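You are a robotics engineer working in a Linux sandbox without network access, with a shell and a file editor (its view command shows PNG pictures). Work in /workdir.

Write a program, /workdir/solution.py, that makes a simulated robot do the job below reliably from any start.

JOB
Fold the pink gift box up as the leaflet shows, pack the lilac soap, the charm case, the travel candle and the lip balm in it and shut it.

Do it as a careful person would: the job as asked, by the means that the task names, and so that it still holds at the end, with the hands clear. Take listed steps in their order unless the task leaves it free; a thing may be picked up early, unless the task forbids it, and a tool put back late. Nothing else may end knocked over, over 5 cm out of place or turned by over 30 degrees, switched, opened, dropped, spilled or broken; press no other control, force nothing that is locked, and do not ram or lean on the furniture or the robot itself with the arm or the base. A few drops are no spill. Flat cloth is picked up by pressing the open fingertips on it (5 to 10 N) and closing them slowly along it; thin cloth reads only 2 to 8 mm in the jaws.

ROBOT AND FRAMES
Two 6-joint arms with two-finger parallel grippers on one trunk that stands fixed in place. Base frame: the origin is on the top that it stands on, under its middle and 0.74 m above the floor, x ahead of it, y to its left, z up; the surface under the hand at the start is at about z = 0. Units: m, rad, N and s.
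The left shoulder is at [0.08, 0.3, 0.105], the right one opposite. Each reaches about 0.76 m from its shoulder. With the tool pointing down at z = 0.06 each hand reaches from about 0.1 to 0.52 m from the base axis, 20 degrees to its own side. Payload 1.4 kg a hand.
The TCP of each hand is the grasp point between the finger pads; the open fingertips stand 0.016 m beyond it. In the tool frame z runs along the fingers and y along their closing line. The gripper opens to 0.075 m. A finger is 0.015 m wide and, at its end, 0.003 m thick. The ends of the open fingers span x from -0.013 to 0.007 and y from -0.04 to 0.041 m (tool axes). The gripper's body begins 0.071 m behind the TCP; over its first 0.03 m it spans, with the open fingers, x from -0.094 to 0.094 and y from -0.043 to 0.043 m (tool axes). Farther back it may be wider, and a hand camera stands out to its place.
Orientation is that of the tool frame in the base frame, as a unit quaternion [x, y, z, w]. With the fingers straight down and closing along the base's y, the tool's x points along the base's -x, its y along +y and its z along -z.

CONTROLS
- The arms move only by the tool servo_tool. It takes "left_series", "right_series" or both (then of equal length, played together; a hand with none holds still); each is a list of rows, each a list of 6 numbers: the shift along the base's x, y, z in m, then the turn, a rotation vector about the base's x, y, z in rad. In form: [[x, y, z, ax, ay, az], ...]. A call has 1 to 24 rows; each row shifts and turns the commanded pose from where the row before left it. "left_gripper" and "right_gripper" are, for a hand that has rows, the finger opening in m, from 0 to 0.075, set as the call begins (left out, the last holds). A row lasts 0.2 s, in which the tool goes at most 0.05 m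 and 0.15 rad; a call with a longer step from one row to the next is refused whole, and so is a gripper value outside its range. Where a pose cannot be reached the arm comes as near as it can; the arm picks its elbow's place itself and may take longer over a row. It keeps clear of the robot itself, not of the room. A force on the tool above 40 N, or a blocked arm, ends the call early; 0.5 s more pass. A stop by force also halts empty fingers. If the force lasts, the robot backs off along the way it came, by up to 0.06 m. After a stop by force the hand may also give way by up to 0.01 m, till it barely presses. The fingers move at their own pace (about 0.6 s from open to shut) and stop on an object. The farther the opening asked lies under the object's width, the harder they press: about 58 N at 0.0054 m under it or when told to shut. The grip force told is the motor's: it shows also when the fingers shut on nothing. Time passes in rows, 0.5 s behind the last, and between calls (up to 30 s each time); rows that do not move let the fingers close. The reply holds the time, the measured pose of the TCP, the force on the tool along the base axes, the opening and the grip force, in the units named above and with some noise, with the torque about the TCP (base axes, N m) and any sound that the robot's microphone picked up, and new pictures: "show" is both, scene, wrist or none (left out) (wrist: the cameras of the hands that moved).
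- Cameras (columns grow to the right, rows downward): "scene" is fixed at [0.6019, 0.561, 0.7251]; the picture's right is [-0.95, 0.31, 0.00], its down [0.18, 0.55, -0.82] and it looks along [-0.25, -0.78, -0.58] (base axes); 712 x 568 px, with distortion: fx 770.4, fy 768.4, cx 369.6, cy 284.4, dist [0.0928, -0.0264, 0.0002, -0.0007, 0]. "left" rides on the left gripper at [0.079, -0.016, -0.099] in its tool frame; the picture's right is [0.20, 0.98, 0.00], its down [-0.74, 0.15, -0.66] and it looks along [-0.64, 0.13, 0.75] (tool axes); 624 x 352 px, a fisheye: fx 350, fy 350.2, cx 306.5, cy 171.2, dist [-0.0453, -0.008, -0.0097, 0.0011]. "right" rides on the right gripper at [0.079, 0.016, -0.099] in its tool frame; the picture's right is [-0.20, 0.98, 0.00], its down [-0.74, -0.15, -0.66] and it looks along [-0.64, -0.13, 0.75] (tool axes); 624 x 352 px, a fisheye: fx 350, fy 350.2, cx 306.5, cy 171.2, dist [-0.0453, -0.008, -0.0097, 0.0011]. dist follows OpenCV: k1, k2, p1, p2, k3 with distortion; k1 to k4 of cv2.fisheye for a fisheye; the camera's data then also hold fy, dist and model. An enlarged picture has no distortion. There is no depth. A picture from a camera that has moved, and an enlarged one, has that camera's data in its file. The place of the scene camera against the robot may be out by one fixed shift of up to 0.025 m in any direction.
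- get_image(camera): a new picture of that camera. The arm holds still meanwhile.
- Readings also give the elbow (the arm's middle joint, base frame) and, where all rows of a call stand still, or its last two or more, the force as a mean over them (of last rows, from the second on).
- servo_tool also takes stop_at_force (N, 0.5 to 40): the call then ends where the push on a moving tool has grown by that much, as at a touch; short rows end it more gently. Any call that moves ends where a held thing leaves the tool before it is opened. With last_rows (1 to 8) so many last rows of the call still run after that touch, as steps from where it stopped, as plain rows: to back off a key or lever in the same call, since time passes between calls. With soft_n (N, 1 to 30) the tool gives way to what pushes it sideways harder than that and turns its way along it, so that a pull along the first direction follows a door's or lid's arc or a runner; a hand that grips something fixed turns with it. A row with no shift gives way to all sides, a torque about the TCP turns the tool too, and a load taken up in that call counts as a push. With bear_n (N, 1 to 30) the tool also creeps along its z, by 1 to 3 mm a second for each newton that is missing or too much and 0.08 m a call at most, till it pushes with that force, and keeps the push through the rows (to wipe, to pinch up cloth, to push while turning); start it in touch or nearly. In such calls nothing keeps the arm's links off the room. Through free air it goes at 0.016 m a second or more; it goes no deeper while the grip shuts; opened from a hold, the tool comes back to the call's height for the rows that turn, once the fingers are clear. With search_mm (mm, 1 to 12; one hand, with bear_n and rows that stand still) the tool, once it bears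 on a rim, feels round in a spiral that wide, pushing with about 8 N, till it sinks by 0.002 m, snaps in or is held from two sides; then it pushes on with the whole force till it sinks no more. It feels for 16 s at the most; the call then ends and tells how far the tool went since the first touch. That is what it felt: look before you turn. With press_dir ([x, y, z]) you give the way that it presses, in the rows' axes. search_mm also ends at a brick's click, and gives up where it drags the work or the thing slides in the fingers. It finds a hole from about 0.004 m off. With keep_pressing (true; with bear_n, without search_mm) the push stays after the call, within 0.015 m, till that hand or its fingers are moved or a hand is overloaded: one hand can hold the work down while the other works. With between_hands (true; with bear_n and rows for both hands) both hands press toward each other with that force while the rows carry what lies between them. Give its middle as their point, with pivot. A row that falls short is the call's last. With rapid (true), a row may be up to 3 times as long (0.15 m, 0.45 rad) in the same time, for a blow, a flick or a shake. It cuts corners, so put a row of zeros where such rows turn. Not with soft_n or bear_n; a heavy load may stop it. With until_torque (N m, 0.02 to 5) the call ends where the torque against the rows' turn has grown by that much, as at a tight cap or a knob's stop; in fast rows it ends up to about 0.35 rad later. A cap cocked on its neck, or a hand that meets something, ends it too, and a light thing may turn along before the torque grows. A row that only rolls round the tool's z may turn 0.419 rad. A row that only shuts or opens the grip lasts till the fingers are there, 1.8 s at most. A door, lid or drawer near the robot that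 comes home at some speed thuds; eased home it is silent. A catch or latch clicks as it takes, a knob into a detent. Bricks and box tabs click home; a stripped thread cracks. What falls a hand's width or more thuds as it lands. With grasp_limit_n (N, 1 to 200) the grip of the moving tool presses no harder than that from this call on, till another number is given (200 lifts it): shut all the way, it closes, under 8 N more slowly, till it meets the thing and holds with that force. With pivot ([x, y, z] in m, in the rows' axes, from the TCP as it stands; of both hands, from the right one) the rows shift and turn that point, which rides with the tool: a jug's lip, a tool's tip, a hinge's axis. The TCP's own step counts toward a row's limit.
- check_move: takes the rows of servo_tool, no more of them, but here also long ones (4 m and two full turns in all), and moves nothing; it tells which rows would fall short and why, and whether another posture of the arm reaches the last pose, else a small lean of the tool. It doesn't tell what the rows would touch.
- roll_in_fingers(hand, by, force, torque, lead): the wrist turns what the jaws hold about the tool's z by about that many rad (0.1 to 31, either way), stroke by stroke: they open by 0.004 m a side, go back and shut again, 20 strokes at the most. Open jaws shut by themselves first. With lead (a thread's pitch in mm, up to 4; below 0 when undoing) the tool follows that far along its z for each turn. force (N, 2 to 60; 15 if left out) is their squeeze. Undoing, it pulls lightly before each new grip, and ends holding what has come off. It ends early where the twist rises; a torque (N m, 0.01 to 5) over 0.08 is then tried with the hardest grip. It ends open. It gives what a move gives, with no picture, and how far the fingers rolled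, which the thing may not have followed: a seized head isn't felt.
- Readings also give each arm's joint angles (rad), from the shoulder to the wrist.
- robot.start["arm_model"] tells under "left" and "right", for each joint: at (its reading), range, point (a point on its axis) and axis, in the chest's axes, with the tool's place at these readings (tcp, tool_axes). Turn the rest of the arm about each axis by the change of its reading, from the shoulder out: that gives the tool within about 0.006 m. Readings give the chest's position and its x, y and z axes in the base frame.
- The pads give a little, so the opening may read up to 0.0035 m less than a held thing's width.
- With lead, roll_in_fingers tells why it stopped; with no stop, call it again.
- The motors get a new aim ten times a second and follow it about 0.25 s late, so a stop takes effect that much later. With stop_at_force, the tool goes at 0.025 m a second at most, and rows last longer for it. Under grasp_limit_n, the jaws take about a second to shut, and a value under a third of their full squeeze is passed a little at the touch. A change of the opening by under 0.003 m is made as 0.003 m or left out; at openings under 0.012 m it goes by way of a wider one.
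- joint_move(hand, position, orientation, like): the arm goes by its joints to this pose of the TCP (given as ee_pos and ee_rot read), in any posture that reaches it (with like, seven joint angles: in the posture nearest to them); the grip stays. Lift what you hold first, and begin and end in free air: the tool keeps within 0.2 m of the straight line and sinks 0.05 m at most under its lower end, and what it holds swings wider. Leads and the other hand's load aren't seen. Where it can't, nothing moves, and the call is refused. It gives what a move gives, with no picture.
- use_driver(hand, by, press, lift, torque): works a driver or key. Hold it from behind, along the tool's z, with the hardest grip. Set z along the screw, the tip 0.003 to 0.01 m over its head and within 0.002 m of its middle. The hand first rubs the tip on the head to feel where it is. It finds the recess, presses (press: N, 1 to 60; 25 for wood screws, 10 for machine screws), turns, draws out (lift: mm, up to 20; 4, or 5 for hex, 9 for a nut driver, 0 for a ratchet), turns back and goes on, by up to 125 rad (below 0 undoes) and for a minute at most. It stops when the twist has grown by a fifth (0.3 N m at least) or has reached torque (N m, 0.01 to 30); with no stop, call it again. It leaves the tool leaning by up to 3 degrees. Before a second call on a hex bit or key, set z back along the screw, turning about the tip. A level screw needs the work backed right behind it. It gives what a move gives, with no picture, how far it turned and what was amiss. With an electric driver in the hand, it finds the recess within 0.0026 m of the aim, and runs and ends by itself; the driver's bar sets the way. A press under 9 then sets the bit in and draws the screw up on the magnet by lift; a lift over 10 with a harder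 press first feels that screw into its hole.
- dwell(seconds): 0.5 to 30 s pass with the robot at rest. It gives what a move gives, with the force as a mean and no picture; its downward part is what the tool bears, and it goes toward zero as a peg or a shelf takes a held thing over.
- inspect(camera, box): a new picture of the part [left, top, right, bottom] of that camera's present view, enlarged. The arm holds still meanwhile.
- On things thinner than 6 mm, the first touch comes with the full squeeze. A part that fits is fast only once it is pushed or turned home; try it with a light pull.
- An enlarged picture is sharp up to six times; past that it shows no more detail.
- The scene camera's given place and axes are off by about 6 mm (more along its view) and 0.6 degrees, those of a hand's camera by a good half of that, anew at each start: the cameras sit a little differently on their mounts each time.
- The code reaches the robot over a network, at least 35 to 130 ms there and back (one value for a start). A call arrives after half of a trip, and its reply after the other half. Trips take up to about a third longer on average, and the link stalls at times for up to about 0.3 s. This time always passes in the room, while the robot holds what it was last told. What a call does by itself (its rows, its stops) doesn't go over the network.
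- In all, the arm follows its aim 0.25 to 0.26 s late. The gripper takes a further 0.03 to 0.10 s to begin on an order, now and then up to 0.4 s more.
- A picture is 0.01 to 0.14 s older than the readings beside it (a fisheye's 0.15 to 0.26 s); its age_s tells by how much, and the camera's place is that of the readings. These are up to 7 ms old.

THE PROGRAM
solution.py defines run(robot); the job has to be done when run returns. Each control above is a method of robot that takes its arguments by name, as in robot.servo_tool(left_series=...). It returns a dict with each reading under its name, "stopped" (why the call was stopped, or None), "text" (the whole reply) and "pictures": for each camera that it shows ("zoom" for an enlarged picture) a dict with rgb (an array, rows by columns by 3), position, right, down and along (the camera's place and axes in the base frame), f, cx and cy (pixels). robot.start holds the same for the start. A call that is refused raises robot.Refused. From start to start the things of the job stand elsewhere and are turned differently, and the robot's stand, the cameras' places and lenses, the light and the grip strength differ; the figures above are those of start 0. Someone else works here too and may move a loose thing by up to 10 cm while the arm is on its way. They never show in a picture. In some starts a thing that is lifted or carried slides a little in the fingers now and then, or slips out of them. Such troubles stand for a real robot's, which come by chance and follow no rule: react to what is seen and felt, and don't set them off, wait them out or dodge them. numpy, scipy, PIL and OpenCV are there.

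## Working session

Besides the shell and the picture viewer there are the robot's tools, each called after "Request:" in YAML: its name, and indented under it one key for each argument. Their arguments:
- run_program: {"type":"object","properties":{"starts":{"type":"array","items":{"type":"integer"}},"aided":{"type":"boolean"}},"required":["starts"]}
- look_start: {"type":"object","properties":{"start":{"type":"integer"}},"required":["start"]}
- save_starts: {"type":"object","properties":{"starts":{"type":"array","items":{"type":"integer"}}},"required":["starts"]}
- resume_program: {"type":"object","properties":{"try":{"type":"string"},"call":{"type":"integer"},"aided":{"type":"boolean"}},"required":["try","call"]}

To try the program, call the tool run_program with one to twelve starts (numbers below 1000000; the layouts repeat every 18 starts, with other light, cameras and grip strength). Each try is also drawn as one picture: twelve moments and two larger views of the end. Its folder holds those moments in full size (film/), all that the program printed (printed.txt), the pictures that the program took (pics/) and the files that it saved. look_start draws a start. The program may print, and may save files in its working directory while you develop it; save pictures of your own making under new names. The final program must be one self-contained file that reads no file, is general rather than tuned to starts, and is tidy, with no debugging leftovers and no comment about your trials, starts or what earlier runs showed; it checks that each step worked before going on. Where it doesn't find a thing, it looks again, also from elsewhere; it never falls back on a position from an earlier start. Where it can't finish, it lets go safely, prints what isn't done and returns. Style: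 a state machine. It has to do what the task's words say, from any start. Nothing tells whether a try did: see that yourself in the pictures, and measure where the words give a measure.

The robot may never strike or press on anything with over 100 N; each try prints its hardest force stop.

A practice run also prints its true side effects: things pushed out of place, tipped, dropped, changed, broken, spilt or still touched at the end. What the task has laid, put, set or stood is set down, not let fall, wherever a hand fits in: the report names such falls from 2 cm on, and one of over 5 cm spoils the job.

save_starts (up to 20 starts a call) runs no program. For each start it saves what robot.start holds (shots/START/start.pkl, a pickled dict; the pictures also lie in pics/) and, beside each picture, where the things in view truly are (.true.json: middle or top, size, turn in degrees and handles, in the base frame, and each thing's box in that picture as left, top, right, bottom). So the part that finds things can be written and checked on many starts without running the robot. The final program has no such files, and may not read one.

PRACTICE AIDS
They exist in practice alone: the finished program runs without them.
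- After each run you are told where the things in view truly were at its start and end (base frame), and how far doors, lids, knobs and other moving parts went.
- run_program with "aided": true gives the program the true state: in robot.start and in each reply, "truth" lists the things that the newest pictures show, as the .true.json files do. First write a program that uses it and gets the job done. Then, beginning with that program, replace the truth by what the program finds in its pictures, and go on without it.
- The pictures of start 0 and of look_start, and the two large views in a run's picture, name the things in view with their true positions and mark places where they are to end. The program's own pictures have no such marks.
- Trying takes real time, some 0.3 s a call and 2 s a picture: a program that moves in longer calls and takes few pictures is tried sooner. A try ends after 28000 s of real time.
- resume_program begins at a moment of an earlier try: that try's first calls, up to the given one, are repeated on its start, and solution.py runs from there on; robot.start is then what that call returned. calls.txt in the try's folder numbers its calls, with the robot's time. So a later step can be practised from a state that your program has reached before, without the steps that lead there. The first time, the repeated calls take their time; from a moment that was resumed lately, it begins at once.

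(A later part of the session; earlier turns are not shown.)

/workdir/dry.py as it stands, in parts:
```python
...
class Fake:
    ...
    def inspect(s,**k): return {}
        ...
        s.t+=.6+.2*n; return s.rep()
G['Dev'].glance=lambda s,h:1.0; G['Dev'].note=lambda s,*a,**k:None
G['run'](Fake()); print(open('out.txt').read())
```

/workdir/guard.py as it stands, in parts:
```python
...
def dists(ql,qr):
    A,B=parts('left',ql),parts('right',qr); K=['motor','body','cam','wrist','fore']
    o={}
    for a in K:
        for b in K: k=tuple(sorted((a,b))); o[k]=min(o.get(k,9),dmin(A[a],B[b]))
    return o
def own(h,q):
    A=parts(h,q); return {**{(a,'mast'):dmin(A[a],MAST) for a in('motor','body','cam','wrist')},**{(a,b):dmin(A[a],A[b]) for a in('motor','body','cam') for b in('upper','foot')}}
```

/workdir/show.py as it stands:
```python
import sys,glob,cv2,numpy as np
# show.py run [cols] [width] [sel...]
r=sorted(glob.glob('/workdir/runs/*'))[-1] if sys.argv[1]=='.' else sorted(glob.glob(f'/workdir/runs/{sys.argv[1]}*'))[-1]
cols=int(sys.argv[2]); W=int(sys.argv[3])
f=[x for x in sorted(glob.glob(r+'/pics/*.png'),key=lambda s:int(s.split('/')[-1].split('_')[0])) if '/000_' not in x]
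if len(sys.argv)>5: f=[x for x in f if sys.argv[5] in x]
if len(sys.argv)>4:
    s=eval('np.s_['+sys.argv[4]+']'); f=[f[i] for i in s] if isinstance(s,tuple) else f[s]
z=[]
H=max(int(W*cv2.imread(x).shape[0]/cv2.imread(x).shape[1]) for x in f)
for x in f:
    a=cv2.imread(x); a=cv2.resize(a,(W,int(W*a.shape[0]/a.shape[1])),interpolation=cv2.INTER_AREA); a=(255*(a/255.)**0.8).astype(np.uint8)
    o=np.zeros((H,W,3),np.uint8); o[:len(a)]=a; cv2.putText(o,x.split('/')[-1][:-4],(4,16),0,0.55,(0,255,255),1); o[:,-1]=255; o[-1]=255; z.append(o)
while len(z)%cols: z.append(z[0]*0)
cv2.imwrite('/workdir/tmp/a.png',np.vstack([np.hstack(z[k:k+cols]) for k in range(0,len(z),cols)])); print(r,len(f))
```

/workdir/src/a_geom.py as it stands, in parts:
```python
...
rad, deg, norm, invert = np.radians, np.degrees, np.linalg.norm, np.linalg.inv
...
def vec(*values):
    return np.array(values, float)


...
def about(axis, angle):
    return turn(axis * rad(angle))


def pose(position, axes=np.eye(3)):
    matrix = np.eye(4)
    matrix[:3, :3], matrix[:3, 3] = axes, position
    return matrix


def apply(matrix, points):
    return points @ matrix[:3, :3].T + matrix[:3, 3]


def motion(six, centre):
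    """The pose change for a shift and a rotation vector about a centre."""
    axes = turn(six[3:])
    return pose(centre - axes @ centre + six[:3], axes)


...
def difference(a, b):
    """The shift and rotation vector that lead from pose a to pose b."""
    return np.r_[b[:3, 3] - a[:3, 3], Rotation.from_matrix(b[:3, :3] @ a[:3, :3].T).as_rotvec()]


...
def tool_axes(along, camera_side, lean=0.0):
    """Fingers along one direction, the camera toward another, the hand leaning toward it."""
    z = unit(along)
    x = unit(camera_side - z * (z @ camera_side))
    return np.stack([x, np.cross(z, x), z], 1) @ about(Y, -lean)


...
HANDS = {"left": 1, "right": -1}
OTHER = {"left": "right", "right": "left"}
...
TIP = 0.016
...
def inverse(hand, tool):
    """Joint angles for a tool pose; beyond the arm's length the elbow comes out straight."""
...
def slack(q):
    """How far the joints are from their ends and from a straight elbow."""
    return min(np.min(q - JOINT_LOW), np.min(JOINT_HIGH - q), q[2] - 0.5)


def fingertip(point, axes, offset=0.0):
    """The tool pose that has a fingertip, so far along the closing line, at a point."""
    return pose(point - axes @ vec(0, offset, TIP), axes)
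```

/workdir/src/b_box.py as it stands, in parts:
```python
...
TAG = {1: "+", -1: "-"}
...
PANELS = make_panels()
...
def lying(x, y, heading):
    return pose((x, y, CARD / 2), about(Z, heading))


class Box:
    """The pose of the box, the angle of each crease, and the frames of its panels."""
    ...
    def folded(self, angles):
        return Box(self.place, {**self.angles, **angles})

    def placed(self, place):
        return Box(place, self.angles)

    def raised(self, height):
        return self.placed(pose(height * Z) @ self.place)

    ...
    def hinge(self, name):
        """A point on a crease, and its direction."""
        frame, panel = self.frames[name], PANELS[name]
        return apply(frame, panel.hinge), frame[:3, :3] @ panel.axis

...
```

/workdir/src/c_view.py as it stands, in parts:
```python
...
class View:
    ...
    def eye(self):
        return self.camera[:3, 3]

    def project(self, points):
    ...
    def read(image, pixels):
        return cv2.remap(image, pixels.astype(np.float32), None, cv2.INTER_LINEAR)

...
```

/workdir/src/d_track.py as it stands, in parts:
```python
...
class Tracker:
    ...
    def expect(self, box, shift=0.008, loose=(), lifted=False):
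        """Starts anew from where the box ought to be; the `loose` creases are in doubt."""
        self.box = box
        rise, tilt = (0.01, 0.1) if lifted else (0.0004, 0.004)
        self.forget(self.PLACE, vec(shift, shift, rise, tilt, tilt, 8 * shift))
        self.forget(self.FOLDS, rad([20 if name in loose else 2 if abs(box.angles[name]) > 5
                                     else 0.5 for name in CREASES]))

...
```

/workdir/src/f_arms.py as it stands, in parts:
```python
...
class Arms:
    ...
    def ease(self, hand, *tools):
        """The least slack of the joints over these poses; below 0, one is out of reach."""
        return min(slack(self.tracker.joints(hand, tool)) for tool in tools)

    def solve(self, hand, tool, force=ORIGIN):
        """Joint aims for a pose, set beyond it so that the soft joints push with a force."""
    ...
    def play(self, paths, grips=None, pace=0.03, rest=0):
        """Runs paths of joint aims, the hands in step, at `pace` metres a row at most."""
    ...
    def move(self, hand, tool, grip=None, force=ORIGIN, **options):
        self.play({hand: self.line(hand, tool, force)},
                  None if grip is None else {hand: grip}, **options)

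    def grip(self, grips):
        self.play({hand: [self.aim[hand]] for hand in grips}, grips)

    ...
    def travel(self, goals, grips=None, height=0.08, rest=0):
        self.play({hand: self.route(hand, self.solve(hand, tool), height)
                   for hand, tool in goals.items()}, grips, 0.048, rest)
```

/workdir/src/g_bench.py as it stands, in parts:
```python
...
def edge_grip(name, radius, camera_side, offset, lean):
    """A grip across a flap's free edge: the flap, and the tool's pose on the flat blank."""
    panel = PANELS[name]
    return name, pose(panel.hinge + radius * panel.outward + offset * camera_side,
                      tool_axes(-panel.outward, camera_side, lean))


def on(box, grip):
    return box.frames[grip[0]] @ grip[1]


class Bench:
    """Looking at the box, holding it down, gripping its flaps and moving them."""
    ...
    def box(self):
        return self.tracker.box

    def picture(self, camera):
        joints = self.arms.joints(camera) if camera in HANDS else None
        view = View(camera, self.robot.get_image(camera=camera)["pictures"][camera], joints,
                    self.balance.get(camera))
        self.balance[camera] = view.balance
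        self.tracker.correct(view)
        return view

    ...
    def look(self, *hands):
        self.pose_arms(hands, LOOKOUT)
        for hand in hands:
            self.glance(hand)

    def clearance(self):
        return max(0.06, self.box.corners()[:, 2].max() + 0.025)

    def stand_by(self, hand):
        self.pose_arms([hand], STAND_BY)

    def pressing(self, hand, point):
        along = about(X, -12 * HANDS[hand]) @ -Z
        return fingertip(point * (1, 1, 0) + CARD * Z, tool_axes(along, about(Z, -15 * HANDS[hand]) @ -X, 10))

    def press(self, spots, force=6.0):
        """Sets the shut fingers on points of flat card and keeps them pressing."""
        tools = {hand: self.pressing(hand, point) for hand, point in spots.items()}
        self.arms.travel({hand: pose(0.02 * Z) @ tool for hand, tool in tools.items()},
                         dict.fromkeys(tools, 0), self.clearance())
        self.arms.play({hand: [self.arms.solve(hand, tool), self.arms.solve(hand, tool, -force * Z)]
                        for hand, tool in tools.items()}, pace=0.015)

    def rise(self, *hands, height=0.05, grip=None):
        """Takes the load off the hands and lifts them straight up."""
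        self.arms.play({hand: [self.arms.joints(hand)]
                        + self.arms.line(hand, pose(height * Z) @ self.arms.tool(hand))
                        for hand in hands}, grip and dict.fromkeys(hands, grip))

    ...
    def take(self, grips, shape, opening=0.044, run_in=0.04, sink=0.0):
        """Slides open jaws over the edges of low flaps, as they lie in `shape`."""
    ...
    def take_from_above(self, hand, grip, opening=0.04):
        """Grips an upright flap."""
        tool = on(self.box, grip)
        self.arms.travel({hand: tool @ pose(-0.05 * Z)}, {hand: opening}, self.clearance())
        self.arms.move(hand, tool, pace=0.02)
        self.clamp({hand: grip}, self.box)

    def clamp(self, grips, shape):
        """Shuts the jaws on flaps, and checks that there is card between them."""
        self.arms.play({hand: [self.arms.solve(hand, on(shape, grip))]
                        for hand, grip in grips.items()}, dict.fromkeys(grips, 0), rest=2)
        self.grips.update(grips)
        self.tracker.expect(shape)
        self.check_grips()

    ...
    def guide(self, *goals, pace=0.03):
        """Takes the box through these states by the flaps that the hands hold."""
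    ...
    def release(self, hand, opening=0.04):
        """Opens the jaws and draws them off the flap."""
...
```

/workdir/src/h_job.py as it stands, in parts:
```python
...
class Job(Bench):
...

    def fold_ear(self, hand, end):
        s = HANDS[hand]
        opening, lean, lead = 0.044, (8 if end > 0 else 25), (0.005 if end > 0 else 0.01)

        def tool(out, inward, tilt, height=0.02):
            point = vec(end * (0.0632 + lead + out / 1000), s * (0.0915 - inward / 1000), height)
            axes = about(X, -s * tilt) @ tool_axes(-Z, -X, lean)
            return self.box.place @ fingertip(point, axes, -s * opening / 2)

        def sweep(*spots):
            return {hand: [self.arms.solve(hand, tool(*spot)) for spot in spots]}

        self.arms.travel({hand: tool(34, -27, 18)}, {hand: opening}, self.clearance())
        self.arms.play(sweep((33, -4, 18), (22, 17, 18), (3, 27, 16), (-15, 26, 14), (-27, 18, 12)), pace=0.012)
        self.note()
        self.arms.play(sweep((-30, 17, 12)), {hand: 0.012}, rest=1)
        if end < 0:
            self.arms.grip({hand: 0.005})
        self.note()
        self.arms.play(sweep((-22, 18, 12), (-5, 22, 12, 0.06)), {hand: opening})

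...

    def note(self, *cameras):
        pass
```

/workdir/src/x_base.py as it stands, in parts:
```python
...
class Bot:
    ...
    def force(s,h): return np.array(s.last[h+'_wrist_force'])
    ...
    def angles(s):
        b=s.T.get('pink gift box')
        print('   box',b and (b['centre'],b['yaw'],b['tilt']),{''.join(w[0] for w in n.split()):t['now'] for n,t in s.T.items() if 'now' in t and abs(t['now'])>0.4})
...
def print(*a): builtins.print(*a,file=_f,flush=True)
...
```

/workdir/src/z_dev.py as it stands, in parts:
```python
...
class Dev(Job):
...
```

```bash
cd /workdir && cat > exp/e28.py <<'E'
def zoomat(s,P,half):
    s.scene=s.scene or s.picture('scene'); c=s.scene.project(P); w=half*s.scene.lens['f']/norm(P-s.scene.eye)
    s.robot.inspect(camera='scene',box=[int(x) for x in (max(0,c[0]-w),max(0,c[1]-w*.8),min(712,c[0]+w),min(568,c[1]+w*.8))])
Dev.zoomat=zoomat
def test(self):
    hand='left'; s=1; end=-1
    self.press({OTHER[hand]: apply(self.box.place, vec(-0.145, -0.075 * s, 0))}, 10)
    opening, lean, lead = 0.044, 25, 0.01
    def tool(out, inward, tilt, height=0.02):
        point = vec(end * (0.0632 + lead + out / 1000), s * (0.0915 - inward / 1000), height)
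        axes = about(X, -s * tilt) @ tool_axes(-Z, -X, lean)
        return self.box.place @ fingertip(point, axes, -s * opening / 2)
    self.arms.travel({hand: tool(34, -27, 18)}, {hand: opening}, self.clearance())
    for spot in ((34,-27,18),(33,-14,18),(33, -4, 18), (28,7,18),(22, 17, 18), (3, 27, 16)):
        self.arms.play({hand:[self.arms.solve(hand,tool(*spot))]},pace=0.012)
        self.note('left',tag=(apply(invert(self.box.place)@self.arms.tool(hand),vec(0,0.022,TIP))*1e3).round()); self.zoomat(apply(self.box.place,vec(-0.08,0.09,0.03)),0.08)
    return 'done'
Dev.test=test
E
./mkdev from=026:fold_ears first=test extra=exp/e28.py
```

```text
resume 026_start15 call 73
```

Request:
resume_program:
  try: "026_start15"
  call: 73
  aided: true

```text
start 15: the program ran to its end; ended at 136 s after 24 calls; force stops 0; side effects: pamper box lid is still touched; picture: runs/028_start15/film.png
truly, at the start (base frame, m): pink gift box middle [0.198, 0.074, 0.002], turned 91.0 degrees; lilac soap middle [0.235, -0.197, 0.013], turned -100.0 degrees; pink gift box inside top [0.197, 0.074, 0.003], turned 91.0 degrees; charm case middle [0.198, -0.108, 0.015], turned -169.0 degrees; travel candle middle [0.369, 0.265, 0.014], turned 104.0 degrees; lip balm middle [0.21, 0.448, 0.012], turned -155.0 degrees; pink gift box right front ear middle [0.286, 0.189, 0.002], turned to -0.0 degrees (shut 90.0, open 0.0); pink gift box inner wall middle [0.336, 0.078, 0.002], turned to 0.0 degrees (shut 90.0, open 0.0); pink gift box right side middle [0.196, 0.187, 0.002], turned to 0.0 degrees (shut 90.0, open 0.0); pink gift box wall top middle [0.311, 0.077, 0.002], turned to -0.0 degrees (shut 90.0, open 0.0); pink gift box front wall middle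 [0.287, 0.076, 0.002], turned to -0.0 degrees (shut 90.0, open 0.0); pink gift box left front ear middle [0.291, -0.036, 0.002], turned to -0.0 degrees (shut 90.0, open 0.0); pink gift box right back ear middle [0.108, 0.185, 0.002], turned to 0.0 degrees (shut 90.0, open 0.0); pink gift box left side middle [0.201, -0.039, 0.002], turned to 0.0 degrees (shut 90.0, open 0.0); pink gift box back wall middle [0.11, 0.072, 0.002], turned to -0.0 degrees (shut 90.0, open 0.0); pink gift box left back ear middle [0.113, -0.041, 0.002], turned to 0.0 degrees (shut 90.0, open 0.0)
truly, at the end (base frame, m): pink gift box middle [0.296, -0.017, 0.002], turned 100.0 degrees; lilac soap middle [0.245, -0.428, 0.013], turned -126.0 degrees; pink gift box inside top [0.294, -0.017, 0.003], turned 100.0 degrees; charm case middle [0.234, -0.222, 0.015], turned -168.0 degrees; travel candle middle [0.306, 0.473, 0.014], turned 128.0 degrees; lip balm middle [0.21, 0.448, 0.012], turned -155.0 degrees; pink gift box left lid wing middle [0.143, -0.149, 0.002], turned to 0.2 degrees (shut 90.0, open 0.0); pink gift box right back ear middle [0.192, 0.065, 0.022], turned to -1.3 degrees (shut 90.0, open 0.0); pink gift box left back ear middle [0.227, -0.13, 0.021], turned to -1.3 degrees (shut 90.0, open 0.0); pink gift box right lid wing middle [0.107, 0.054, 0.002], turned to 0.2 degrees (shut 90.0, open 0.0); pink gift box lid middle [0.127, -0.047, 0.002], turned to 0.1 degrees (shut 90.0, open 0.0); pink gift box back wall middle [0.209, -0.032, 0.002], turned to -0.1 degrees (shut 90.0, open 0.0); pink gift box right side middle [0.279, 0.08, 0.022], turned to 71.3 degrees (shut 90.0, open 0.0); pink gift box lid flap middle [0.05, -0.06, 0.002], turned to 0.0 degrees (shut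 90.0, open 0.0); pink gift box left side middle [0.313, -0.114, 0.022], turned to 70.2 degrees (shut 90.0, open 0.0); pink gift box right front ear middle [0.368, 0.096, 0.022], turned to 0.4 degrees (shut 90.0, open 0.0)
truly, parts that move: pink gift box right front ear turns from 90 (shut) to 0 (open) degrees: -0 at the start, -0 to 0.4 on the way, 0.4 at the end; pink gift box inner wall turns from 90 (shut) to 0 (open) degrees: 0 at the start, 0 to 0.6 on the way, 0.6 at the end; pink gift box right side turns from 90 (shut) to 0 (open) degrees: 0 at the start, 0 to 71.3 on the way, 71.3 at the end; pink gift box wall top turns from 90 (shut) to 0 (open) degrees: -0 at the start, -0 to 0.3 on the way, 0.3 at the end; pink gift box front wall turns from 90 (shut) to 0 (open) degrees: -0 at the start, -0 to 0.8 on the way, 0.8 at the end; pink gift box left front ear turns from 90 (shut) to 0 (open) degrees: -0 at the start, -1.1 to -0 on the way, -1.1 at the end; pink gift box right back ear turns from 90 (shut) to 0 (open) degrees: 0 at the start, -1.3 to 0 on the way, -1.3 at the end; pink gift box left side turns from 90 (shut) to 0 (open) degrees: 0 at the start, 0 to 70.2 on the way, 70.2 at the end
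```

```bash
cd /workdir && ./out; python3 show.py . 3 500 0:6 zoom
```

```text
== test call 74 t 120 (298,-15,2) h9 s+71 s-70
   78 [-108.  160.    9.] (296,-17,2) h10 s+71 s-70 | w 44.1 0.0 F [0, 1, 1] [1, 1, 11]
   82 [-108.  158.    6.] (296,-17,2) h10 s+71 s-70 | w 44.1 0.0 F [-2, 4, 5] [0, 0, 12]
   85 [-108.  158.    6.] (296,-17,2) h10 s+71 s-70 | w 44.4 0.0 F [-4, 7, 11] [0, 0, 12]
   88 [-107.  158.    6.] (296,-17,2) h10 s+71 s-70 | w 44.4 0.0 F [-6, 8, 15] [0, 1, 11]
   91 [-106.  157.    5.] (296,-17,2) h10 s+71 s-70 | w 44.4 0.0 F [-9, 8, 21] [1, 0, 12]
   94 [-105.  157.    4.] (296,-17,2) h10 s+71 s-70 | w 44.4 0.0 F [-10, 7, 18] [0, 0, 12]
== END done call 96 t 136 (296,-17,2) h10 s+71 s-70
/workdir/runs/028_start15 6
```

View /workdir/tmp/a.png

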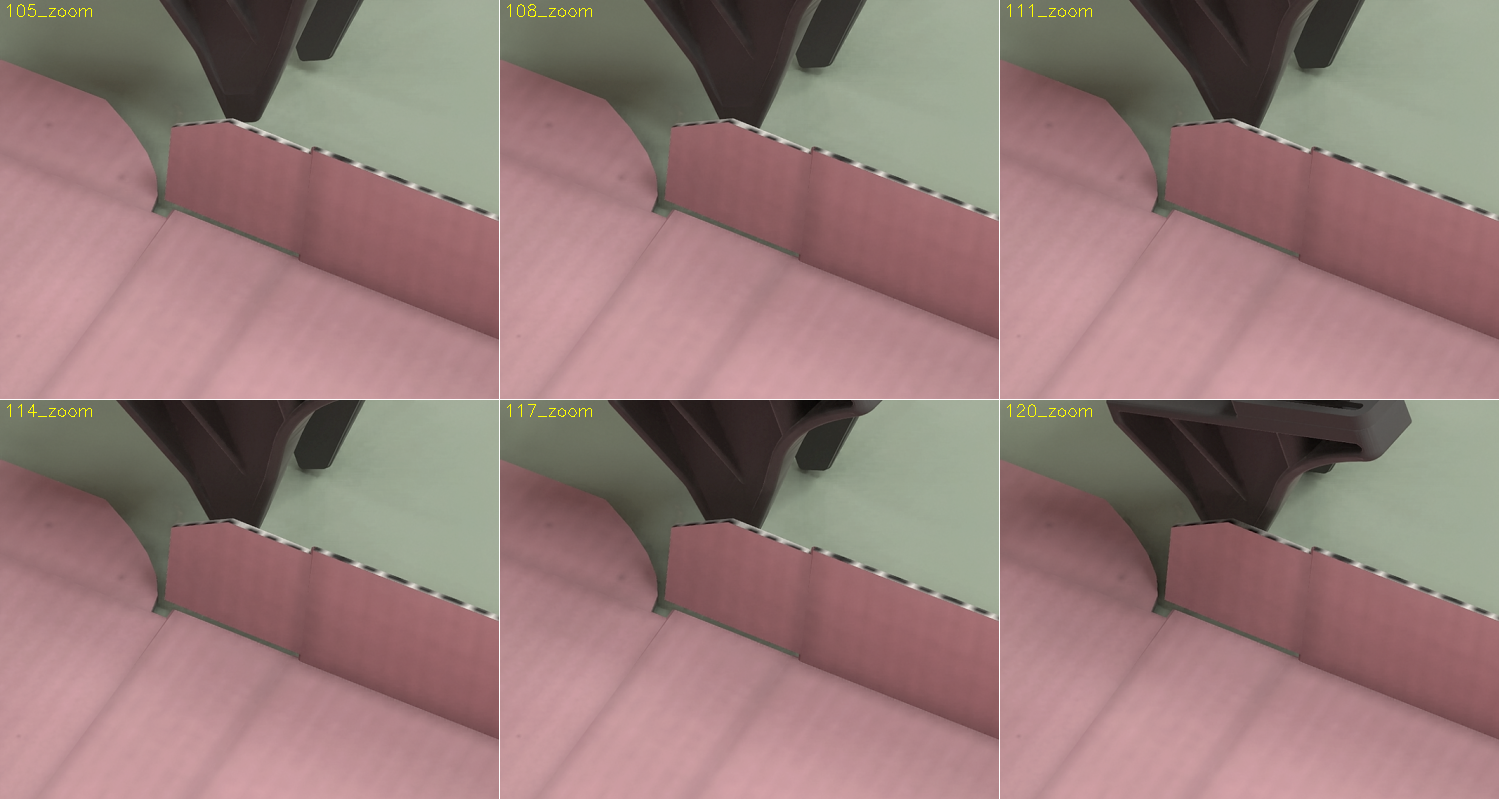

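```bash
cd /workdir && cat > plan.py <<'E'
exec(open('/workdir/dev.py').read()); exec(open('/workdir/guard.py').read())
import itertools
OWN={('motor','mast'):.062,('body','mast'):.045,('cam','mast'):.045,('wrist','mast'):.066,('motor','upper'):.094,('motor','foot'):.11,('body','upper'):.09,('body','foot'):.105,('cam','upper'):.065,('cam','foot'):.068}
RR=dict(motor=.04,body=.025,cam=.025,wrist=.05,fore=.04)
def margin(tools):
    "tools: dict hand->pose. gives (joint slack rad, clearance m, what)"
    Q={h:inverse(h,T) for h,T in tools.items()}; sl=min(slack(q) for q in Q.values())
    if sl<-0.05: return sl,0,''
    c=[(d-OWN[k],k) for h,q in Q.items() for k,d in own(h,q).items()]
    if len(Q)==2: c+=[(d-RR[k[0]]-RR[k[1]],k) for k,d in dists(Q['left'],Q['right']).items()]
    return (sl,*min(c))
def worst(seq):
    sl=min(slack(inverse(h,T)) for t in seq for h,T in t.items())
    if sl<-0.05: return round(float(sl),2),0,''
    m=[margin(t) for t in seq]; c=min((x[1],x[2]) for x in m)
    return round(float(sl),2),round(float(c[0]),3),c[1]
E
cat > tmp/t.py <<'E'
exec(open('/workdir/plan.py').read())
def ear_grip(name,r,height,lean):
    p=PANELS[name]; s=np.sign(p.hinge[1])
    return name,fingertip(vec(p.hinge[0],s*(0.0915+height),0)+r*p.outward,tool_axes(-s*Y,-p.outward,lean))
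for name in('front ear+','back ear+'):
  for lean in (0,15):
    for x,y,h in((0.3,0,0),(0.28,0,15),(0.28,-0.04,15),(0.3,0,30)):
        g=ear_grip(name,0.04,0.02,lean); o=[]
        for a in (0,25,50,90,130,150,170):
            b=Box(lying(x,y,h),{'side+':80,name:a}); m=margin({'left':on(b,g)}); o.append('%d:%.2f/%.0f'%(a,m[0],m[1]*1e3))
        print(name,lean,x,y,h,*o)
E
python3 tmp/t.py
```

```text
front ear+ 0 0.3 0 0 0:0.46/170 25:0.44/151 50:0.44/152 90:0.52/183 130:0.56/182 150:0.20/173 170:-0.20/0
front ear+ 0 0.28 0 15 0:0.63/180 25:0.60/156 50:0.58/143 90:0.61/154 130:0.68/159 150:0.57/134 170:0.21/134
front ear+ 0 0.28 -0.04 15 0:0.62/187 25:0.58/172 50:0.55/155 90:0.58/163 130:0.66/159 150:0.65/127 170:0.30/117
front ear+ 0 0.3 0 30 0:0.70/178 25:0.66/166 50:0.64/146 90:0.64/139 130:0.70/167 150:0.73/139 170:0.52/122
front ear+ 15 0.3 0 0 0:0.82/196 25:0.85/182 50:0.84/180 90:0.75/192 130:0.41/181 150:0.03/171 170:-0.36/0
front ear+ 15 0.28 0 15 0:0.88/180 25:0.93/164 50:0.95/147 90:0.90/158 130:0.76/171 150:0.40/157 170:0.02/135
front ear+ 15 0.28 -0.04 15 0:0.85/172 25:0.91/173 50:0.94/170 90:0.91/174 130:0.78/169 150:0.50/147 170:0.12/142
front ear+ 15 0.3 0 30 0:0.86/169 25:0.94/171 50:0.98/146 90:0.97/137 130:0.86/170 150:0.70/155 170:0.34/145
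back ear+ 0 0.3 0 0 0:0.00/63 25:0.48/61 50:0.70/63 90:0.66/123 130:0.64/113 150:0.64/121 170:0.66/137
back ear+ 0 0.28 0 15 0:0.54/8 25:0.74/7 50:0.72/37 90:0.69/104 130:0.69/106 150:0.71/98 170:0.73/95
back ear+ 0 0.28 -0.04 15 0:0.57/-3 25:0.74/1 50:0.70/48 90:0.66/98 130:0.67/88 150:0.69/79 170:0.72/78
back ear+ 0 0.3 0 30 0:0.76/-4 25:0.73/22 50:0.70/72 90:0.68/108 130:0.70/85 150:0.72/81 170:0.75/84
back ear+ 15 0.3 0 0 0:-0.23/0 25:0.26/89 50:0.72/87 90:0.86/114 130:0.87/100 150:0.87/112 170:0.86/119
back ear+ 15 0.28 0 15 0:0.32/35 25:0.75/35 50:0.77/50 90:0.80/87 130:0.80/91 150:0.78/72 170:0.77/63
back ear+ 15 0.28 -0.04 15 0:0.39/23 25:0.83/21 50:0.90/52 90:0.93/94 130:0.92/69 150:0.91/53 170:0.87/45
back ear+ 15 0.3 0 30 0:0.65/22 25:0.84/34 50:0.86/73 90:0.88/104 130:0.86/62 150:0.85/50 170:0.78/51
```

```bash
cd /workdir && cat >> src/z_dev.py <<'E'
def zoomat(s,P,half):
    s.scene=s.scene or s.picture('scene'); P=apply((s.robot.true or s.box).place,vec(*P)); c=s.scene.project(P); w=half*s.scene.lens['f']/norm(P-s.scene.eye)
    s.robot.inspect(camera='scene',box=[int(x) for x in (max(0,c[0]-w),max(0,c[1]-w*.8),min(712,c[0]+w),min(568,c[1]+w*.8))])
Dev.zoomat=zoomat
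E
cat > exp/e29.py <<'E'
def ear_grip(name,r,height,lean):
    p=PANELS[name]; s=np.sign(p.hinge[1])
    return name,fingertip(vec(p.hinge[0],s*(0.0915+height),0)+r*p.outward,tool_axes(-s*Y,-p.outward,lean))
def test(self):
    for hand,name in (('left','front ear+'),('left','back ear+'),('right','back ear-'),('right','front ear-')):
        side=PANELS[name].parent; g=ear_grip(name,0.038,0.023,0)
        a0=next(a for a in range(0,60,5) if self.arms.ease(hand,on(self.box.folded({name:a}),g))>0.05)
        shape=self.box.folded({name:a0}); tool=on(shape,g); tool[:3,3]=on(self.box,g)[:3,3]
        self.arms.travel({hand: tool @ pose(-0.04 * Z)}, {hand: 0.04}, self.clearance())
        self.arms.move(hand,tool,pace=0.02)
        self.arms.grip({hand:0}); self.grips[hand]=g; self.note(tag=a0)
        s0=self.box.angles[side]
        for a in (90,150,175):
            a=next(b for b in range(a,0,-5) if self.arms.ease(hand,on(self.box.folded({name:b}),g))>0.0)
            self.guide(self.box.folded({name:a})); self.note(tag=a)
        self.zoomat(on(self.box.placed(np.eye(4)),g)[:3,3],0.08)
        self.guide(self.box.folded({name:90})); self.release(hand); self.note()
        self.tracker.box=self.robot.true
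        if 'back ear+'==name: self.look(*HANDS)
    self.look(*HANDS)
    return 'raise_front'
Dev.test=test
E
./mkdev from=026:fold_ears first=test last=raise_front extra=exp/e29.py; python3 dry.py
```

```text
resume 026_start15 call 73
== test call 74 t 0 (298,-15,2) h9 s+71 s-70
ack (most recent call last):
  File "/workdir/solution.py", line 955, in run
    j.state=getattr(j,j.state)()
            ~~~~~~~~~~~~~~~~~~^^
  File "/workdir/solution.py", line 973, in test
    self.arms.travel({hand: tool @ pose(-0.04 * Z)}, {hand: 0.04}, self.clearance())
    ~~~~~~~~~~~~~~~~^^^^^^^^^^^^^^^^^^^^^^^^^^^^^^^^^^^^^^^^^^^^^^^^^^^^^^^^^^^^^^^^
  File "/workdir/solution.py", line 587, in travel
    self.play({hand: self.route(hand, self.solve(hand, tool), height)
                                      ~~~~~~~~~~^^^^^^^^^^^^
  File "/workdir/solution.py", line 517, in solve
    raise Trouble(f"the {hand} hand cannot reach its goal")
Trouble: the right hand cannot reach its goal

== END test call 96 t 38 (298,-15,2) h9 s+71 s-70
```

```bash
cd /workdir && sed -i 's/g))>0.05)/g))>0.15)/' exp/e29.py && ./mkdev from=026:fold_ears first=test last=raise_front extra=exp/e29.py; python3 dry.py
```

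```text
resume 026_start15 call 73
== test call 74 t 0 (298,-15,2) h9 s+71 s-70
Traceback (most recent call last):
  File "/workdir/solution.py", line 955, in run
    j.state=getattr(j,j.state)()
            ~~~~~~~~~~~~~~~~~~^^
  File "/workdir/solution.py", line 979, in test
    self.guide(self.box.folded({name:a})); self.note(tag=a)
    ~~~~~~~~~~^^^^^^^^^^^^^^^^^^^^^^^^^^^
  File "/workdir/solution.py", line 715, in guide
    self.arms.play({hand: [self.arms.solve(hand, on(box, grip)) for box in stages]
                           ~~~~~~~~~~~~~~~^^^^^^^^^^^^^^^^^^^^^
  File "/workdir/solution.py", line 517, in solve
    raise Trouble(f"the {hand} hand cannot reach its goal")
Trouble: the right hand cannot reach its goal

== END test call 100 t 48 (298,-15,2) h9 s+71 s-70
```

Request:
resume_program:
  try: "026_start15"
  call: 73
  aided: true

```text
start 15: the program ran to its end; ended at 173 s after 31 calls; force stops 0; side effects: pamper box left back ear is still touched; picture: runs/029_start15/film.png
truly, at the start (base frame, m): pink gift box middle [0.198, 0.074, 0.002], turned 91.0 degrees; lilac soap middle [0.235, -0.197, 0.013], turned -100.0 degrees; pink gift box inside top [0.197, 0.074, 0.003], turned 91.0 degrees; charm case middle [0.198, -0.108, 0.015], turned -169.0 degrees; travel candle middle [0.369, 0.265, 0.014], turned 104.0 degrees; lip balm middle [0.21, 0.448, 0.012], turned -155.0 degrees; pink gift box right front ear middle [0.286, 0.189, 0.002], turned to -0.0 degrees (shut 90.0, open 0.0); pink gift box inner wall middle [0.336, 0.078, 0.002], turned to 0.0 degrees (shut 90.0, open 0.0); pink gift box right side middle [0.196, 0.187, 0.002], turned to 0.0 degrees (shut 90.0, open 0.0); pink gift box wall top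 middle [0.311, 0.077, 0.002], turned to -0.0 degrees (shut 90.0, open 0.0); pink gift box front wall middle [0.287, 0.076, 0.002], turned to -0.0 degrees (shut 90.0, open 0.0); pink gift box left front ear middle [0.291, -0.036, 0.002], turned to -0.0 degrees (shut 90.0, open 0.0); pink gift box right back ear middle [0.108, 0.185, 0.002], turned to 0.0 degrees (shut 90.0, open 0.0); pink gift box left side middle [0.201, -0.039, 0.002], turned to 0.0 degrees (shut 90.0, open 0.0); pink gift box back wall middle [0.11, 0.072, 0.002], turned to -0.0 degrees (shut 90.0, open 0.0); pink gift box left back ear middle [0.113, -0.041, 0.002], turned to 0.0 degrees (shut 90.0, open 0.0)
truly, at the end (base frame, m): pink gift box middle [0.34, -0.036, 0.002], turned 81.0 degrees; lilac soap middle [0.245, -0.428, 0.013], turned -126.0 degrees; pink gift box inside top [0.338, -0.036, 0.003], turned 81.0 degrees; charm case middle [0.234, -0.222, 0.015], turned -168.0 degrees; travel candle middle [0.306, 0.473, 0.014], turned 128.0 degrees; lip balm middle [0.21, 0.448, 0.012], turned -155.0 degrees; pink gift box left back ear middle [0.241, -0.113, 0.025], turned to 18.1 degrees (shut 90.0, open 0.0); pink gift box left lid wing middle [0.152, -0.112, 0.002], turned to 0.2 degrees (shut 90.0, open 0.0); pink gift box left side middle [0.325, -0.134, 0.022], turned to 70.3 degrees (shut 90.0, open 0.0); pink gift box back wall middle [0.253, -0.023, 0.002], turned to -0.6 degrees (shut 90.0, open 0.0); pink gift box lid middle [0.17, -0.01, 0.002], turned to -0.0 degrees (shut 90.0, open 0.0); pink gift box right back ear middle [0.287, 0.048, 0.03], turned to 85.7 degrees (shut 90.0, open 0.0); pink gift box left front ear middle [0.414, -0.147, 0.021], turned to -1.1 degrees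 (shut 90.0, open 0.0); pink gift box lid flap middle [0.093, 0.002, 0.002], turned to 0.0 degrees (shut 90.0, open 0.0); pink gift box front wall middle [0.427, -0.049, 0.002], turned to 0.7 degrees (shut 90.0, open 0.0); pink gift box right side middle [0.355, 0.061, 0.023], turned to 71.5 degrees (shut 90.0, open 0.0)
truly, parts that move: pink gift box right front ear turns from 90 (shut) to 0 (open) degrees: -0 at the start, -0 to 161.2 on the way, 83.8 at the end; pink gift box inner wall turns from 90 (shut) to 0 (open) degrees: 0 at the start, 0 to 0.6 on the way, 0.6 at the end; pink gift box right side turns from 90 (shut) to 0 (open) degrees: 0 at the start, 0 to 72.4 on the way, 71.5 at the end; pink gift box wall top turns from 90 (shut) to 0 (open) degrees: -0 at the start, -0 to 0.3 on the way, 0.3 at the end; pink gift box front wall turns from 90 (shut) to 0 (open) degrees: -0 at the start, -0 to 2.4 on the way, 0.7 at the end; pink gift box left front ear turns from 90 (shut) to 0 (open) degrees: -0 at the start, -1.1 to -0 on the way, -1.1 at the end; pink gift box right back ear turns from 90 (shut) to 0 (open) degrees: 0 at the start, -1.3 to 162.1 on the way, 85.7 at the end; pink gift box left side turns from 90 (shut) to 0 (open) degrees: 0 at the start, 0 to 70.3 on the way, 70.3 at the end
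```

```bash
cd /workdir && ./out; python3 show.py . 3 500 0:6 zoom
```

```text
== test call 74 t 120 (298,-15,2) h9 s+71 s-70
   77 0 (296,-18,2) h10 s+70 s-70 | w 1.8 75.0 F [0, 1, 1] [0, 0, 0]
   78 90 (283,-11,2) h2 s+69 fe+82 s-70 | w 1.8 75.0 F [0, -1, 7] [1, 0, 0]
   79 150 (284,-8,2) h0 s+71 fe+141 s-70 | w 1.8 75.0 F [-1, 0, 5] [1, 0, 1]
   80 170 (286,-9,2) h0 s+72 fe+161 s-70 | w 1.8 75.0 F [-2, 1, 8] [1, 0, 0]
   85  (292,-7,2) h4 s+71 fe+84 s-70 | w 39.9 75.0 F [0, 1, -2] [1, -1, 0]
   88 0 (292,-7,2) h4 s+72 fe+84 s-70 | w 2.1 75.0 F [0, 0, 2] [1, 0, 1]
   89 90 (300,-6,2) h6 s+72 fe+84 be+87 s-70 | w 2.1 75.0 F [-2, 1, 0] [2, -1, 0]
   90 150 (304,-5,2) h5 s+71 fe+84 be+147 s-70 | w 2.1 75.0 F [0, 0, 0] [1, 0, 0]
   91 175 (322,-3,4) h13 nose-2 roll+0 s+69 fe+84 be+162 s-70 | w 2.1 75.0 F [0, -1, 4] [1, 0, 0]
   95  (308,-5,2) h8 s+72 fe+84 be+86 s-70 | w 39.9 75.0 F [-1, 0, -2] [1, -1, 0]
   103 35 (340,-36,2) h-9 s+72 fe+84 be+86 s-70 be-18 | w 75.0 1.8 F [-1, 0, -1] [0, 0, 2]
Traceback (most recent call last):
  File "solution.py", line 955, in run
    j.state=getattr(j,j.state)()
            ~~~~~~~~~~~~~~~~~~^^
  File "solution.py", line 979, in test
    self.guide(self.box.folded({name:a})); self.note(tag=a)
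    ~~~~~~~~~~^^^^^^^^^^^^^^^^^^^^^^^^^^^
  File "solution.py", line 715, in guide
    self.arms.play({hand: [self.arms.solve(hand, on(box, grip)) for box in stages]
                           ~~~~~~~~~~~~~~~^^^^^^^^^^^^^^^^^^^^^
  File "solution.py", line 517, in solve
    raise Trouble(f"the {hand} hand cannot reach its goal")
<run_path>.Trouble: the right hand cannot reach its goal

== END test call 103 t 173 (340,-36,2) h-9 s+72 fe+84 be+86 s-70 be-18
/workdir/runs/029_start15 3
```

View /workdir/tmp/a.png

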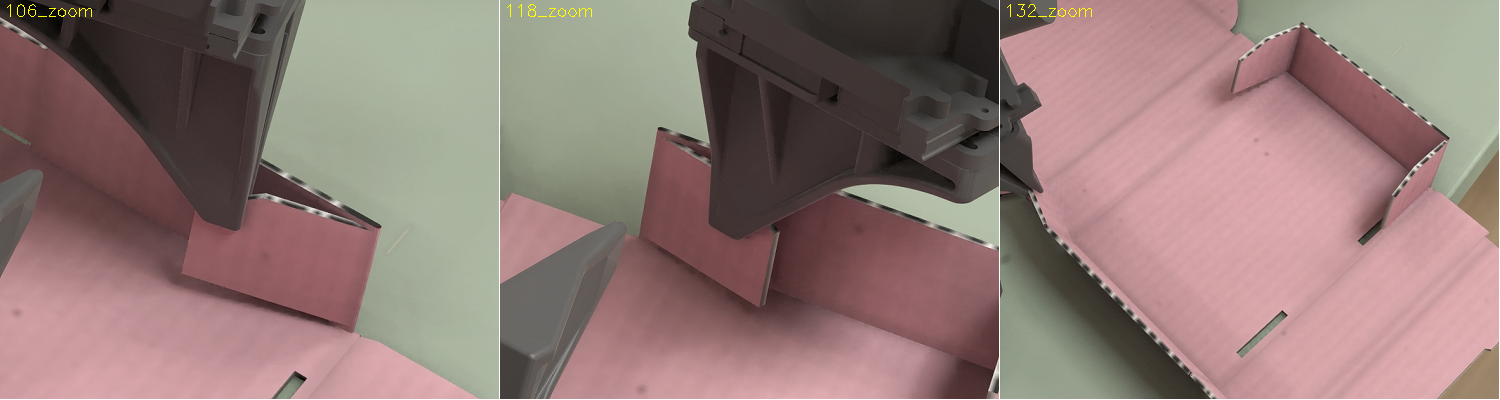

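```bash
cd /workdir
cat > tmp/t.py <<'E'
exec(open('/workdir/plan.py').read())
for lean in (0,20):
  for x,y,h in((0.28,0.04,90),(0.28,0.08,90),(0.28,0.04,75),(0.28,0.08,75),(0.26,0.06,65),(0.26,0.02,65)):
    g=edge_grip("inner", 0.03, Y, 0.0, lean); o=[]; b0=Box(lying(x,y,h))
    hold=Bench.pressing(None,'right',apply(b0.place,-0.17*X))
    m=margin({'left':pose(b0.place[:3,0]*.05)@on(b0.folded({'front':25}),g)}); o.append('pre:%.2f/%.0f'%(m[0],m[1]*1e3))
    for f,r in ((25,0),(100,0),(100,30),(30,100),(5,140),(5,150)):
        b=b0.folded({'front':f,'top':r/2,'inner':r/2}); m=margin({'left':on(b,g),'right':hold}); o.append('%d,%d:%.2f/%.0f'%(f,r,m[0],m[1]*1e3))
    for tilt in (62,0):
        m=margin({'left':b0.place@fingertip(vec(0.067+0.06*(tilt>0),0,0.025),about(Y,tilt)@tool_axes(-Z,Y,lean)),'right':hold}); o.append('t%d:%.2f/%.0f'%(tilt,m[0],m[1]*1e3))
    print(lean,x,y,h,*o)
E
python3 tmp/t.py
```

```text
0 0.28 0.04 90 pre:0.42/46 25,0:0.41/53 100,0:0.23/95 100,30:-0.28/0 30,100:-0.06/0 5,140:-0.24/0 5,150:-0.42/0 t62:0.46/53 t0:0.52/95
0 0.28 0.08 90 pre:0.23/50 25,0:0.47/46 100,0:0.27/120 100,30:-0.15/0 30,100:0.04/74 5,140:-0.11/0 5,150:-0.28/0 t62:0.51/46 t0:0.54/123
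0 0.28 0.04 75 pre:0.08/86 25,0:0.30/77 100,0:0.25/77 100,30:-0.16/0 30,100:0.05/61 5,140:-0.11/0 5,150:-0.30/0 t62:0.35/77 t0:0.49/77
0 0.28 0.08 75 pre:-0.05/86 25,0:0.14/81 100,0:0.30/99 100,30:-0.03/35 30,100:0.16/61 5,140:0.03/12 5,150:-0.15/0 t62:0.19/82 t0:0.52/99
0 0.26 0.06 65 pre:-0.14/0 25,0:0.03/73 100,0:0.31/73 100,30:0.01/30 30,100:0.21/54 5,140:0.09/3 5,150:-0.09/0 t62:0.09/73 t0:0.51/73
0 0.26 0.02 65 pre:-0.04/92 25,0:0.16/55 100,0:0.25/55 100,30:-0.12/0 30,100:0.09/54 5,140:-0.06/0 5,150:-0.26/0 t62:0.21/55 t0:0.48/55
20 0.28 0.04 90 pre:0.37/27 25,0:0.34/47 100,0:0.49/95 100,30:-0.04/17 30,100:0.17/67 5,140:-0.02/12 5,150:-0.22/0 t62:0.33/43 t0:0.79/95
20 0.28 0.08 90 pre:0.40/27 25,0:0.37/30 100,0:0.54/122 100,30:0.08/23 30,100:0.28/73 5,140:0.11/16 5,150:-0.08/0 t62:0.42/25 t0:0.80/112
20 0.28 0.04 75 pre:0.39/84 25,0:0.37/77 100,0:0.60/77 100,30:0.19/34 30,100:0.41/77 5,140:0.25/26 5,150:0.03/-11 t62:0.42/77 t0:0.66/77
20 0.28 0.08 75 pre:0.36/84 25,0:0.39/74 100,0:0.64/99 100,30:0.30/35 30,100:0.53/77 5,140:0.40/31 5,150:0.20/-6 t62:0.43/70 t0:0.75/97
20 0.26 0.06 65 pre:0.25/97 25,0:0.40/73 100,0:0.61/73 100,30:0.38/33 30,100:0.61/67 5,140:0.52/22 5,150:0.32/-8 t62:0.45/73 t0:0.61/73
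20 0.26 0.02 65 pre:0.41/101 25,0:0.37/55 100,0:0.52/55 100,30:0.27/33 30,100:0.51/55 5,140:0.37/22 5,150:0.15/-11 t62:0.42/55 t0:0.52/55
```

```bash
cd /workdir && python3 - <<'E'
import re
s=open('src/h_job.py').read()
a=s.index('    def fold_ear(self'); b=s.index('    def note(')
new='''    def fold_ear(self, hand, name):
        panel, s = PANELS[name], HANDS[hand]
        grip = name, fingertip(panel.hinge + 0.038 * panel.outward, tool_axes(-s * Y, -panel.outward))
        ease = {a: self.arms.ease(hand, on(self.box.folded({name: a}), grip)) for a in range(0, 176, 5)}
        first = min(a for a in ease if ease[a] > 0.15)
        tool = pose(on(self.box, grip)[:3, 3], on(self.box.folded({name: first}), grip)[:3, :3])
        self.arms.travel({hand: tool @ pose(-0.04 * Z)}, {hand: 0.04}, self.clearance())
        self.arms.move(hand, tool, pace=0.02)
        self.clamp({hand: grip}, self.box.folded({name: first}))
        self.note(tag=first)
        self.guide(self.box.folded({name: max(a for a in ease if ease[a] > 0)}))
        self.note()
        self.guide(self.box.folded({name: 95}))
        self.release(hand)
        self.tracker.expect(self.box.folded({name: 85}), 0.015, [name])
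        self.look(hand)

    def fold_ears(self):
        for hand, s in HANDS.items():
            self.stand_by(OTHER[hand])
            for end in ("back", "front"):
                self.fold_ear(hand, end + " ear" + TAG[s])
        return "take_front"

    def take_front(self):
        wall = edge_grip("side-", 0.033, -X, 0.005, 10)
        self.take_from_above("right", wall)
        flat = self.box.placed(lying(0.27, 0.05, 70)).folded({"side-": 80})
        tipped = flat.placed(flat.place @ motion(vec(0, 0, 0, rad(-18), 0, 0), 0.11 * Y)).folded({"side-": 75})
        self.guide(flat.raised(0.004), tipped)
        self.note()
        grips = {"left": edge_grip("inner", 0.036, Y, 0.0, 20)}
        shape = flat.folded({"front": 25})
        self.take(grips, shape, run_in=0.05)
        self.guide(flat)
        self.clamp(grips, shape)
        self.note()
        self.release("right")
        self.press({"right": apply(self.box.place, -0.16 * X)}, 14)
        return "raise_front"

    def raise_front(self):
        for front, roll in ((115, 0), (90, 40), (50, 100), (15, 140), (40, 70)):
            self.guide(self.box.folded({"front": front, "top": roll / 2, "inner": roll / 2}))
            self.note(tag=(front, roll))
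        self.release("left")
        self.look("left")
        return "roll_front"

    def roll_front(self):
        hand = "left"

        def tool(out, height, tilt, opening=0.04):
            axes = about(Y, tilt) @ tool_axes(-Z, Y, 20)
            return self.box.place @ fingertip(vec(0.0682 + out, 0.005, height), axes, np.sign(axes[0, 1]) * opening / 2)

        def push(force, *spot):
            return self.arms.solve(hand, tool(*spot), self.box.place[:3, :3] @ vec(-force[0], 0, -force[1]))

        self.arms.travel({hand: tool(0.075, 0.024, 62)}, {hand: 0.04}, self.clearance())
        for force, *spot in (((0, 0), 0.04, 0.024, 62, 0.04), ((2, 0), 0.015, 0.026, 62, 0.04), ((4, 0), 0, 0.028, 50, 0.04),
                             ((4, 1), 0, 0.028, 25, 0.04), ((3, 3), 0, 0.026, 0, 0.034), ((4, 2), 0, 0.02, 0, 0.022),
                             ((4, 2), 0, 0.02, 0, 0.008)):
            self.arms.play({hand: [push(force, *spot)]}, {hand: spot[-1]}, pace=0.012)
            self.note(tag=np.round(self.box.place[:3, :3].T @ difference(tool(*spot), self.arms.tool(hand))[:3] * 1e3))
            self.zoomat((0.06, 0, 0.03), 0.12)
        self.arms.play({hand: [push((0, 0), 0.012, 0.025, 0, 0.035)]}, {hand: 0.035})
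        self.note()
        self.rise(*HANDS)
        self.look(*HANDS)
        return "done"

'''
open('src/h_job.py','w').write(s[:a]+new+s[b:])
E
sed -i "s/G\['Dev'\].note=/G['Dev'].zoomat=G['Dev'].note=/" dry.py
./mkdev from=026:fold_ears; python3 dry.py
```

```text
resume 026_start15 call 73
== fold_ears call 74 t 0 (298,-15,2) h9 s+71 s-70
   warn ['fold_ear', 'guide'] {('tight', 'right'): array([ 0.6 ,  0.17,  1.96,  0.86,  0.33, -2.04])}
== take_front call 112 t 98 (298,-15,2) h9 s+71 s-70
   warn ['take', 'travel'] {('tight', 'left'): array([ 0.26,  0.34,  1.62,  1.54, -1.1 ,  0.6 ])}
== raise_front call 124 t 120 (298,-15,2) h9 s+71 s-70
   warn ['guide'] {('wrist', 'wrist'): -0.012, ('motor', 'wrist'): -0.002, ('fore', 'wrist'): -0.002, ('fore', 'motor'): 0.008, ('fore', 'fore'): 0.02, ('motor', 'motor'): 0.022, ('body', 'wrist'): 0.024}
   warn ['guide'] {('motor', 'motor'): 0.023, ('motor', 'wrist'): -0.006, ('fore', 'motor'): 0.004, ('body', 'wrist'): 0.005, ('wrist', 'wrist'): -0.014, ('fore', 'wrist'): -0.004, ('fore', 'fore'): 0.024, ('body', 'motor'): 0.018}
   warn ['guide'] {('motor', 'wrist'): 0.01, ('fore', 'motor'): 0.02, ('body', 'wrist'): 0.02, ('wrist', 'wrist'): -0.0, ('fore', 'wrist'): 0.01}
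== roll_front call 132 t 136 (298,-15,2) h9 s+71 s-70
== END done call 143 t 155 (298,-15,2) h9 s+71 s-70
```

```bash
cd /workdir && python3 - <<'E'
s=open('src/g_bench.py').read()
s=s.replace('''    def pressing(self, hand, point):
        along = about(X, -12 * HANDS[hand]) @ -Z''','''    def pressing(self, hand, point, tilt=12):
        along = about(X, -tilt * HANDS[hand]) @ -Z''').replace('''def press(self, spots, force=6.0):''','''def press(self, spots, force=6.0, tilt=12):''').replace("self.pressing(hand, point) for","self.pressing(hand, point, tilt) for")
open('src/g_bench.py','w').write(s)
s=open('src/h_job.py').read()
s=s.replace('-0.16 * X)}, 14)','-0.16 * X)}, 14, 30)')
open('src/h_job.py','w').write(s)
E
./mkdev from=026:fold_ears; python3 dry.py
```

```text
resume 026_start15 call 73
== fold_ears call 74 t 0 (298,-15,2) h9 s+71 s-70
   warn ['fold_ear', 'guide'] {('tight', 'right'): array([ 0.6 ,  0.17,  1.96,  0.86,  0.33, -2.04])}
== take_front call 112 t 98 (298,-15,2) h9 s+71 s-70
   warn ['take', 'travel'] {('tight', 'left'): array([ 0.26,  0.34,  1.62,  1.54, -1.1 ,  0.6 ])}
== raise_front call 124 t 120 (298,-15,2) h9 s+71 s-70
== roll_front call 132 t 136 (298,-15,2) h9 s+71 s-70
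== END done call 143 t 155 (298,-15,2) h9 s+71 s-70
```

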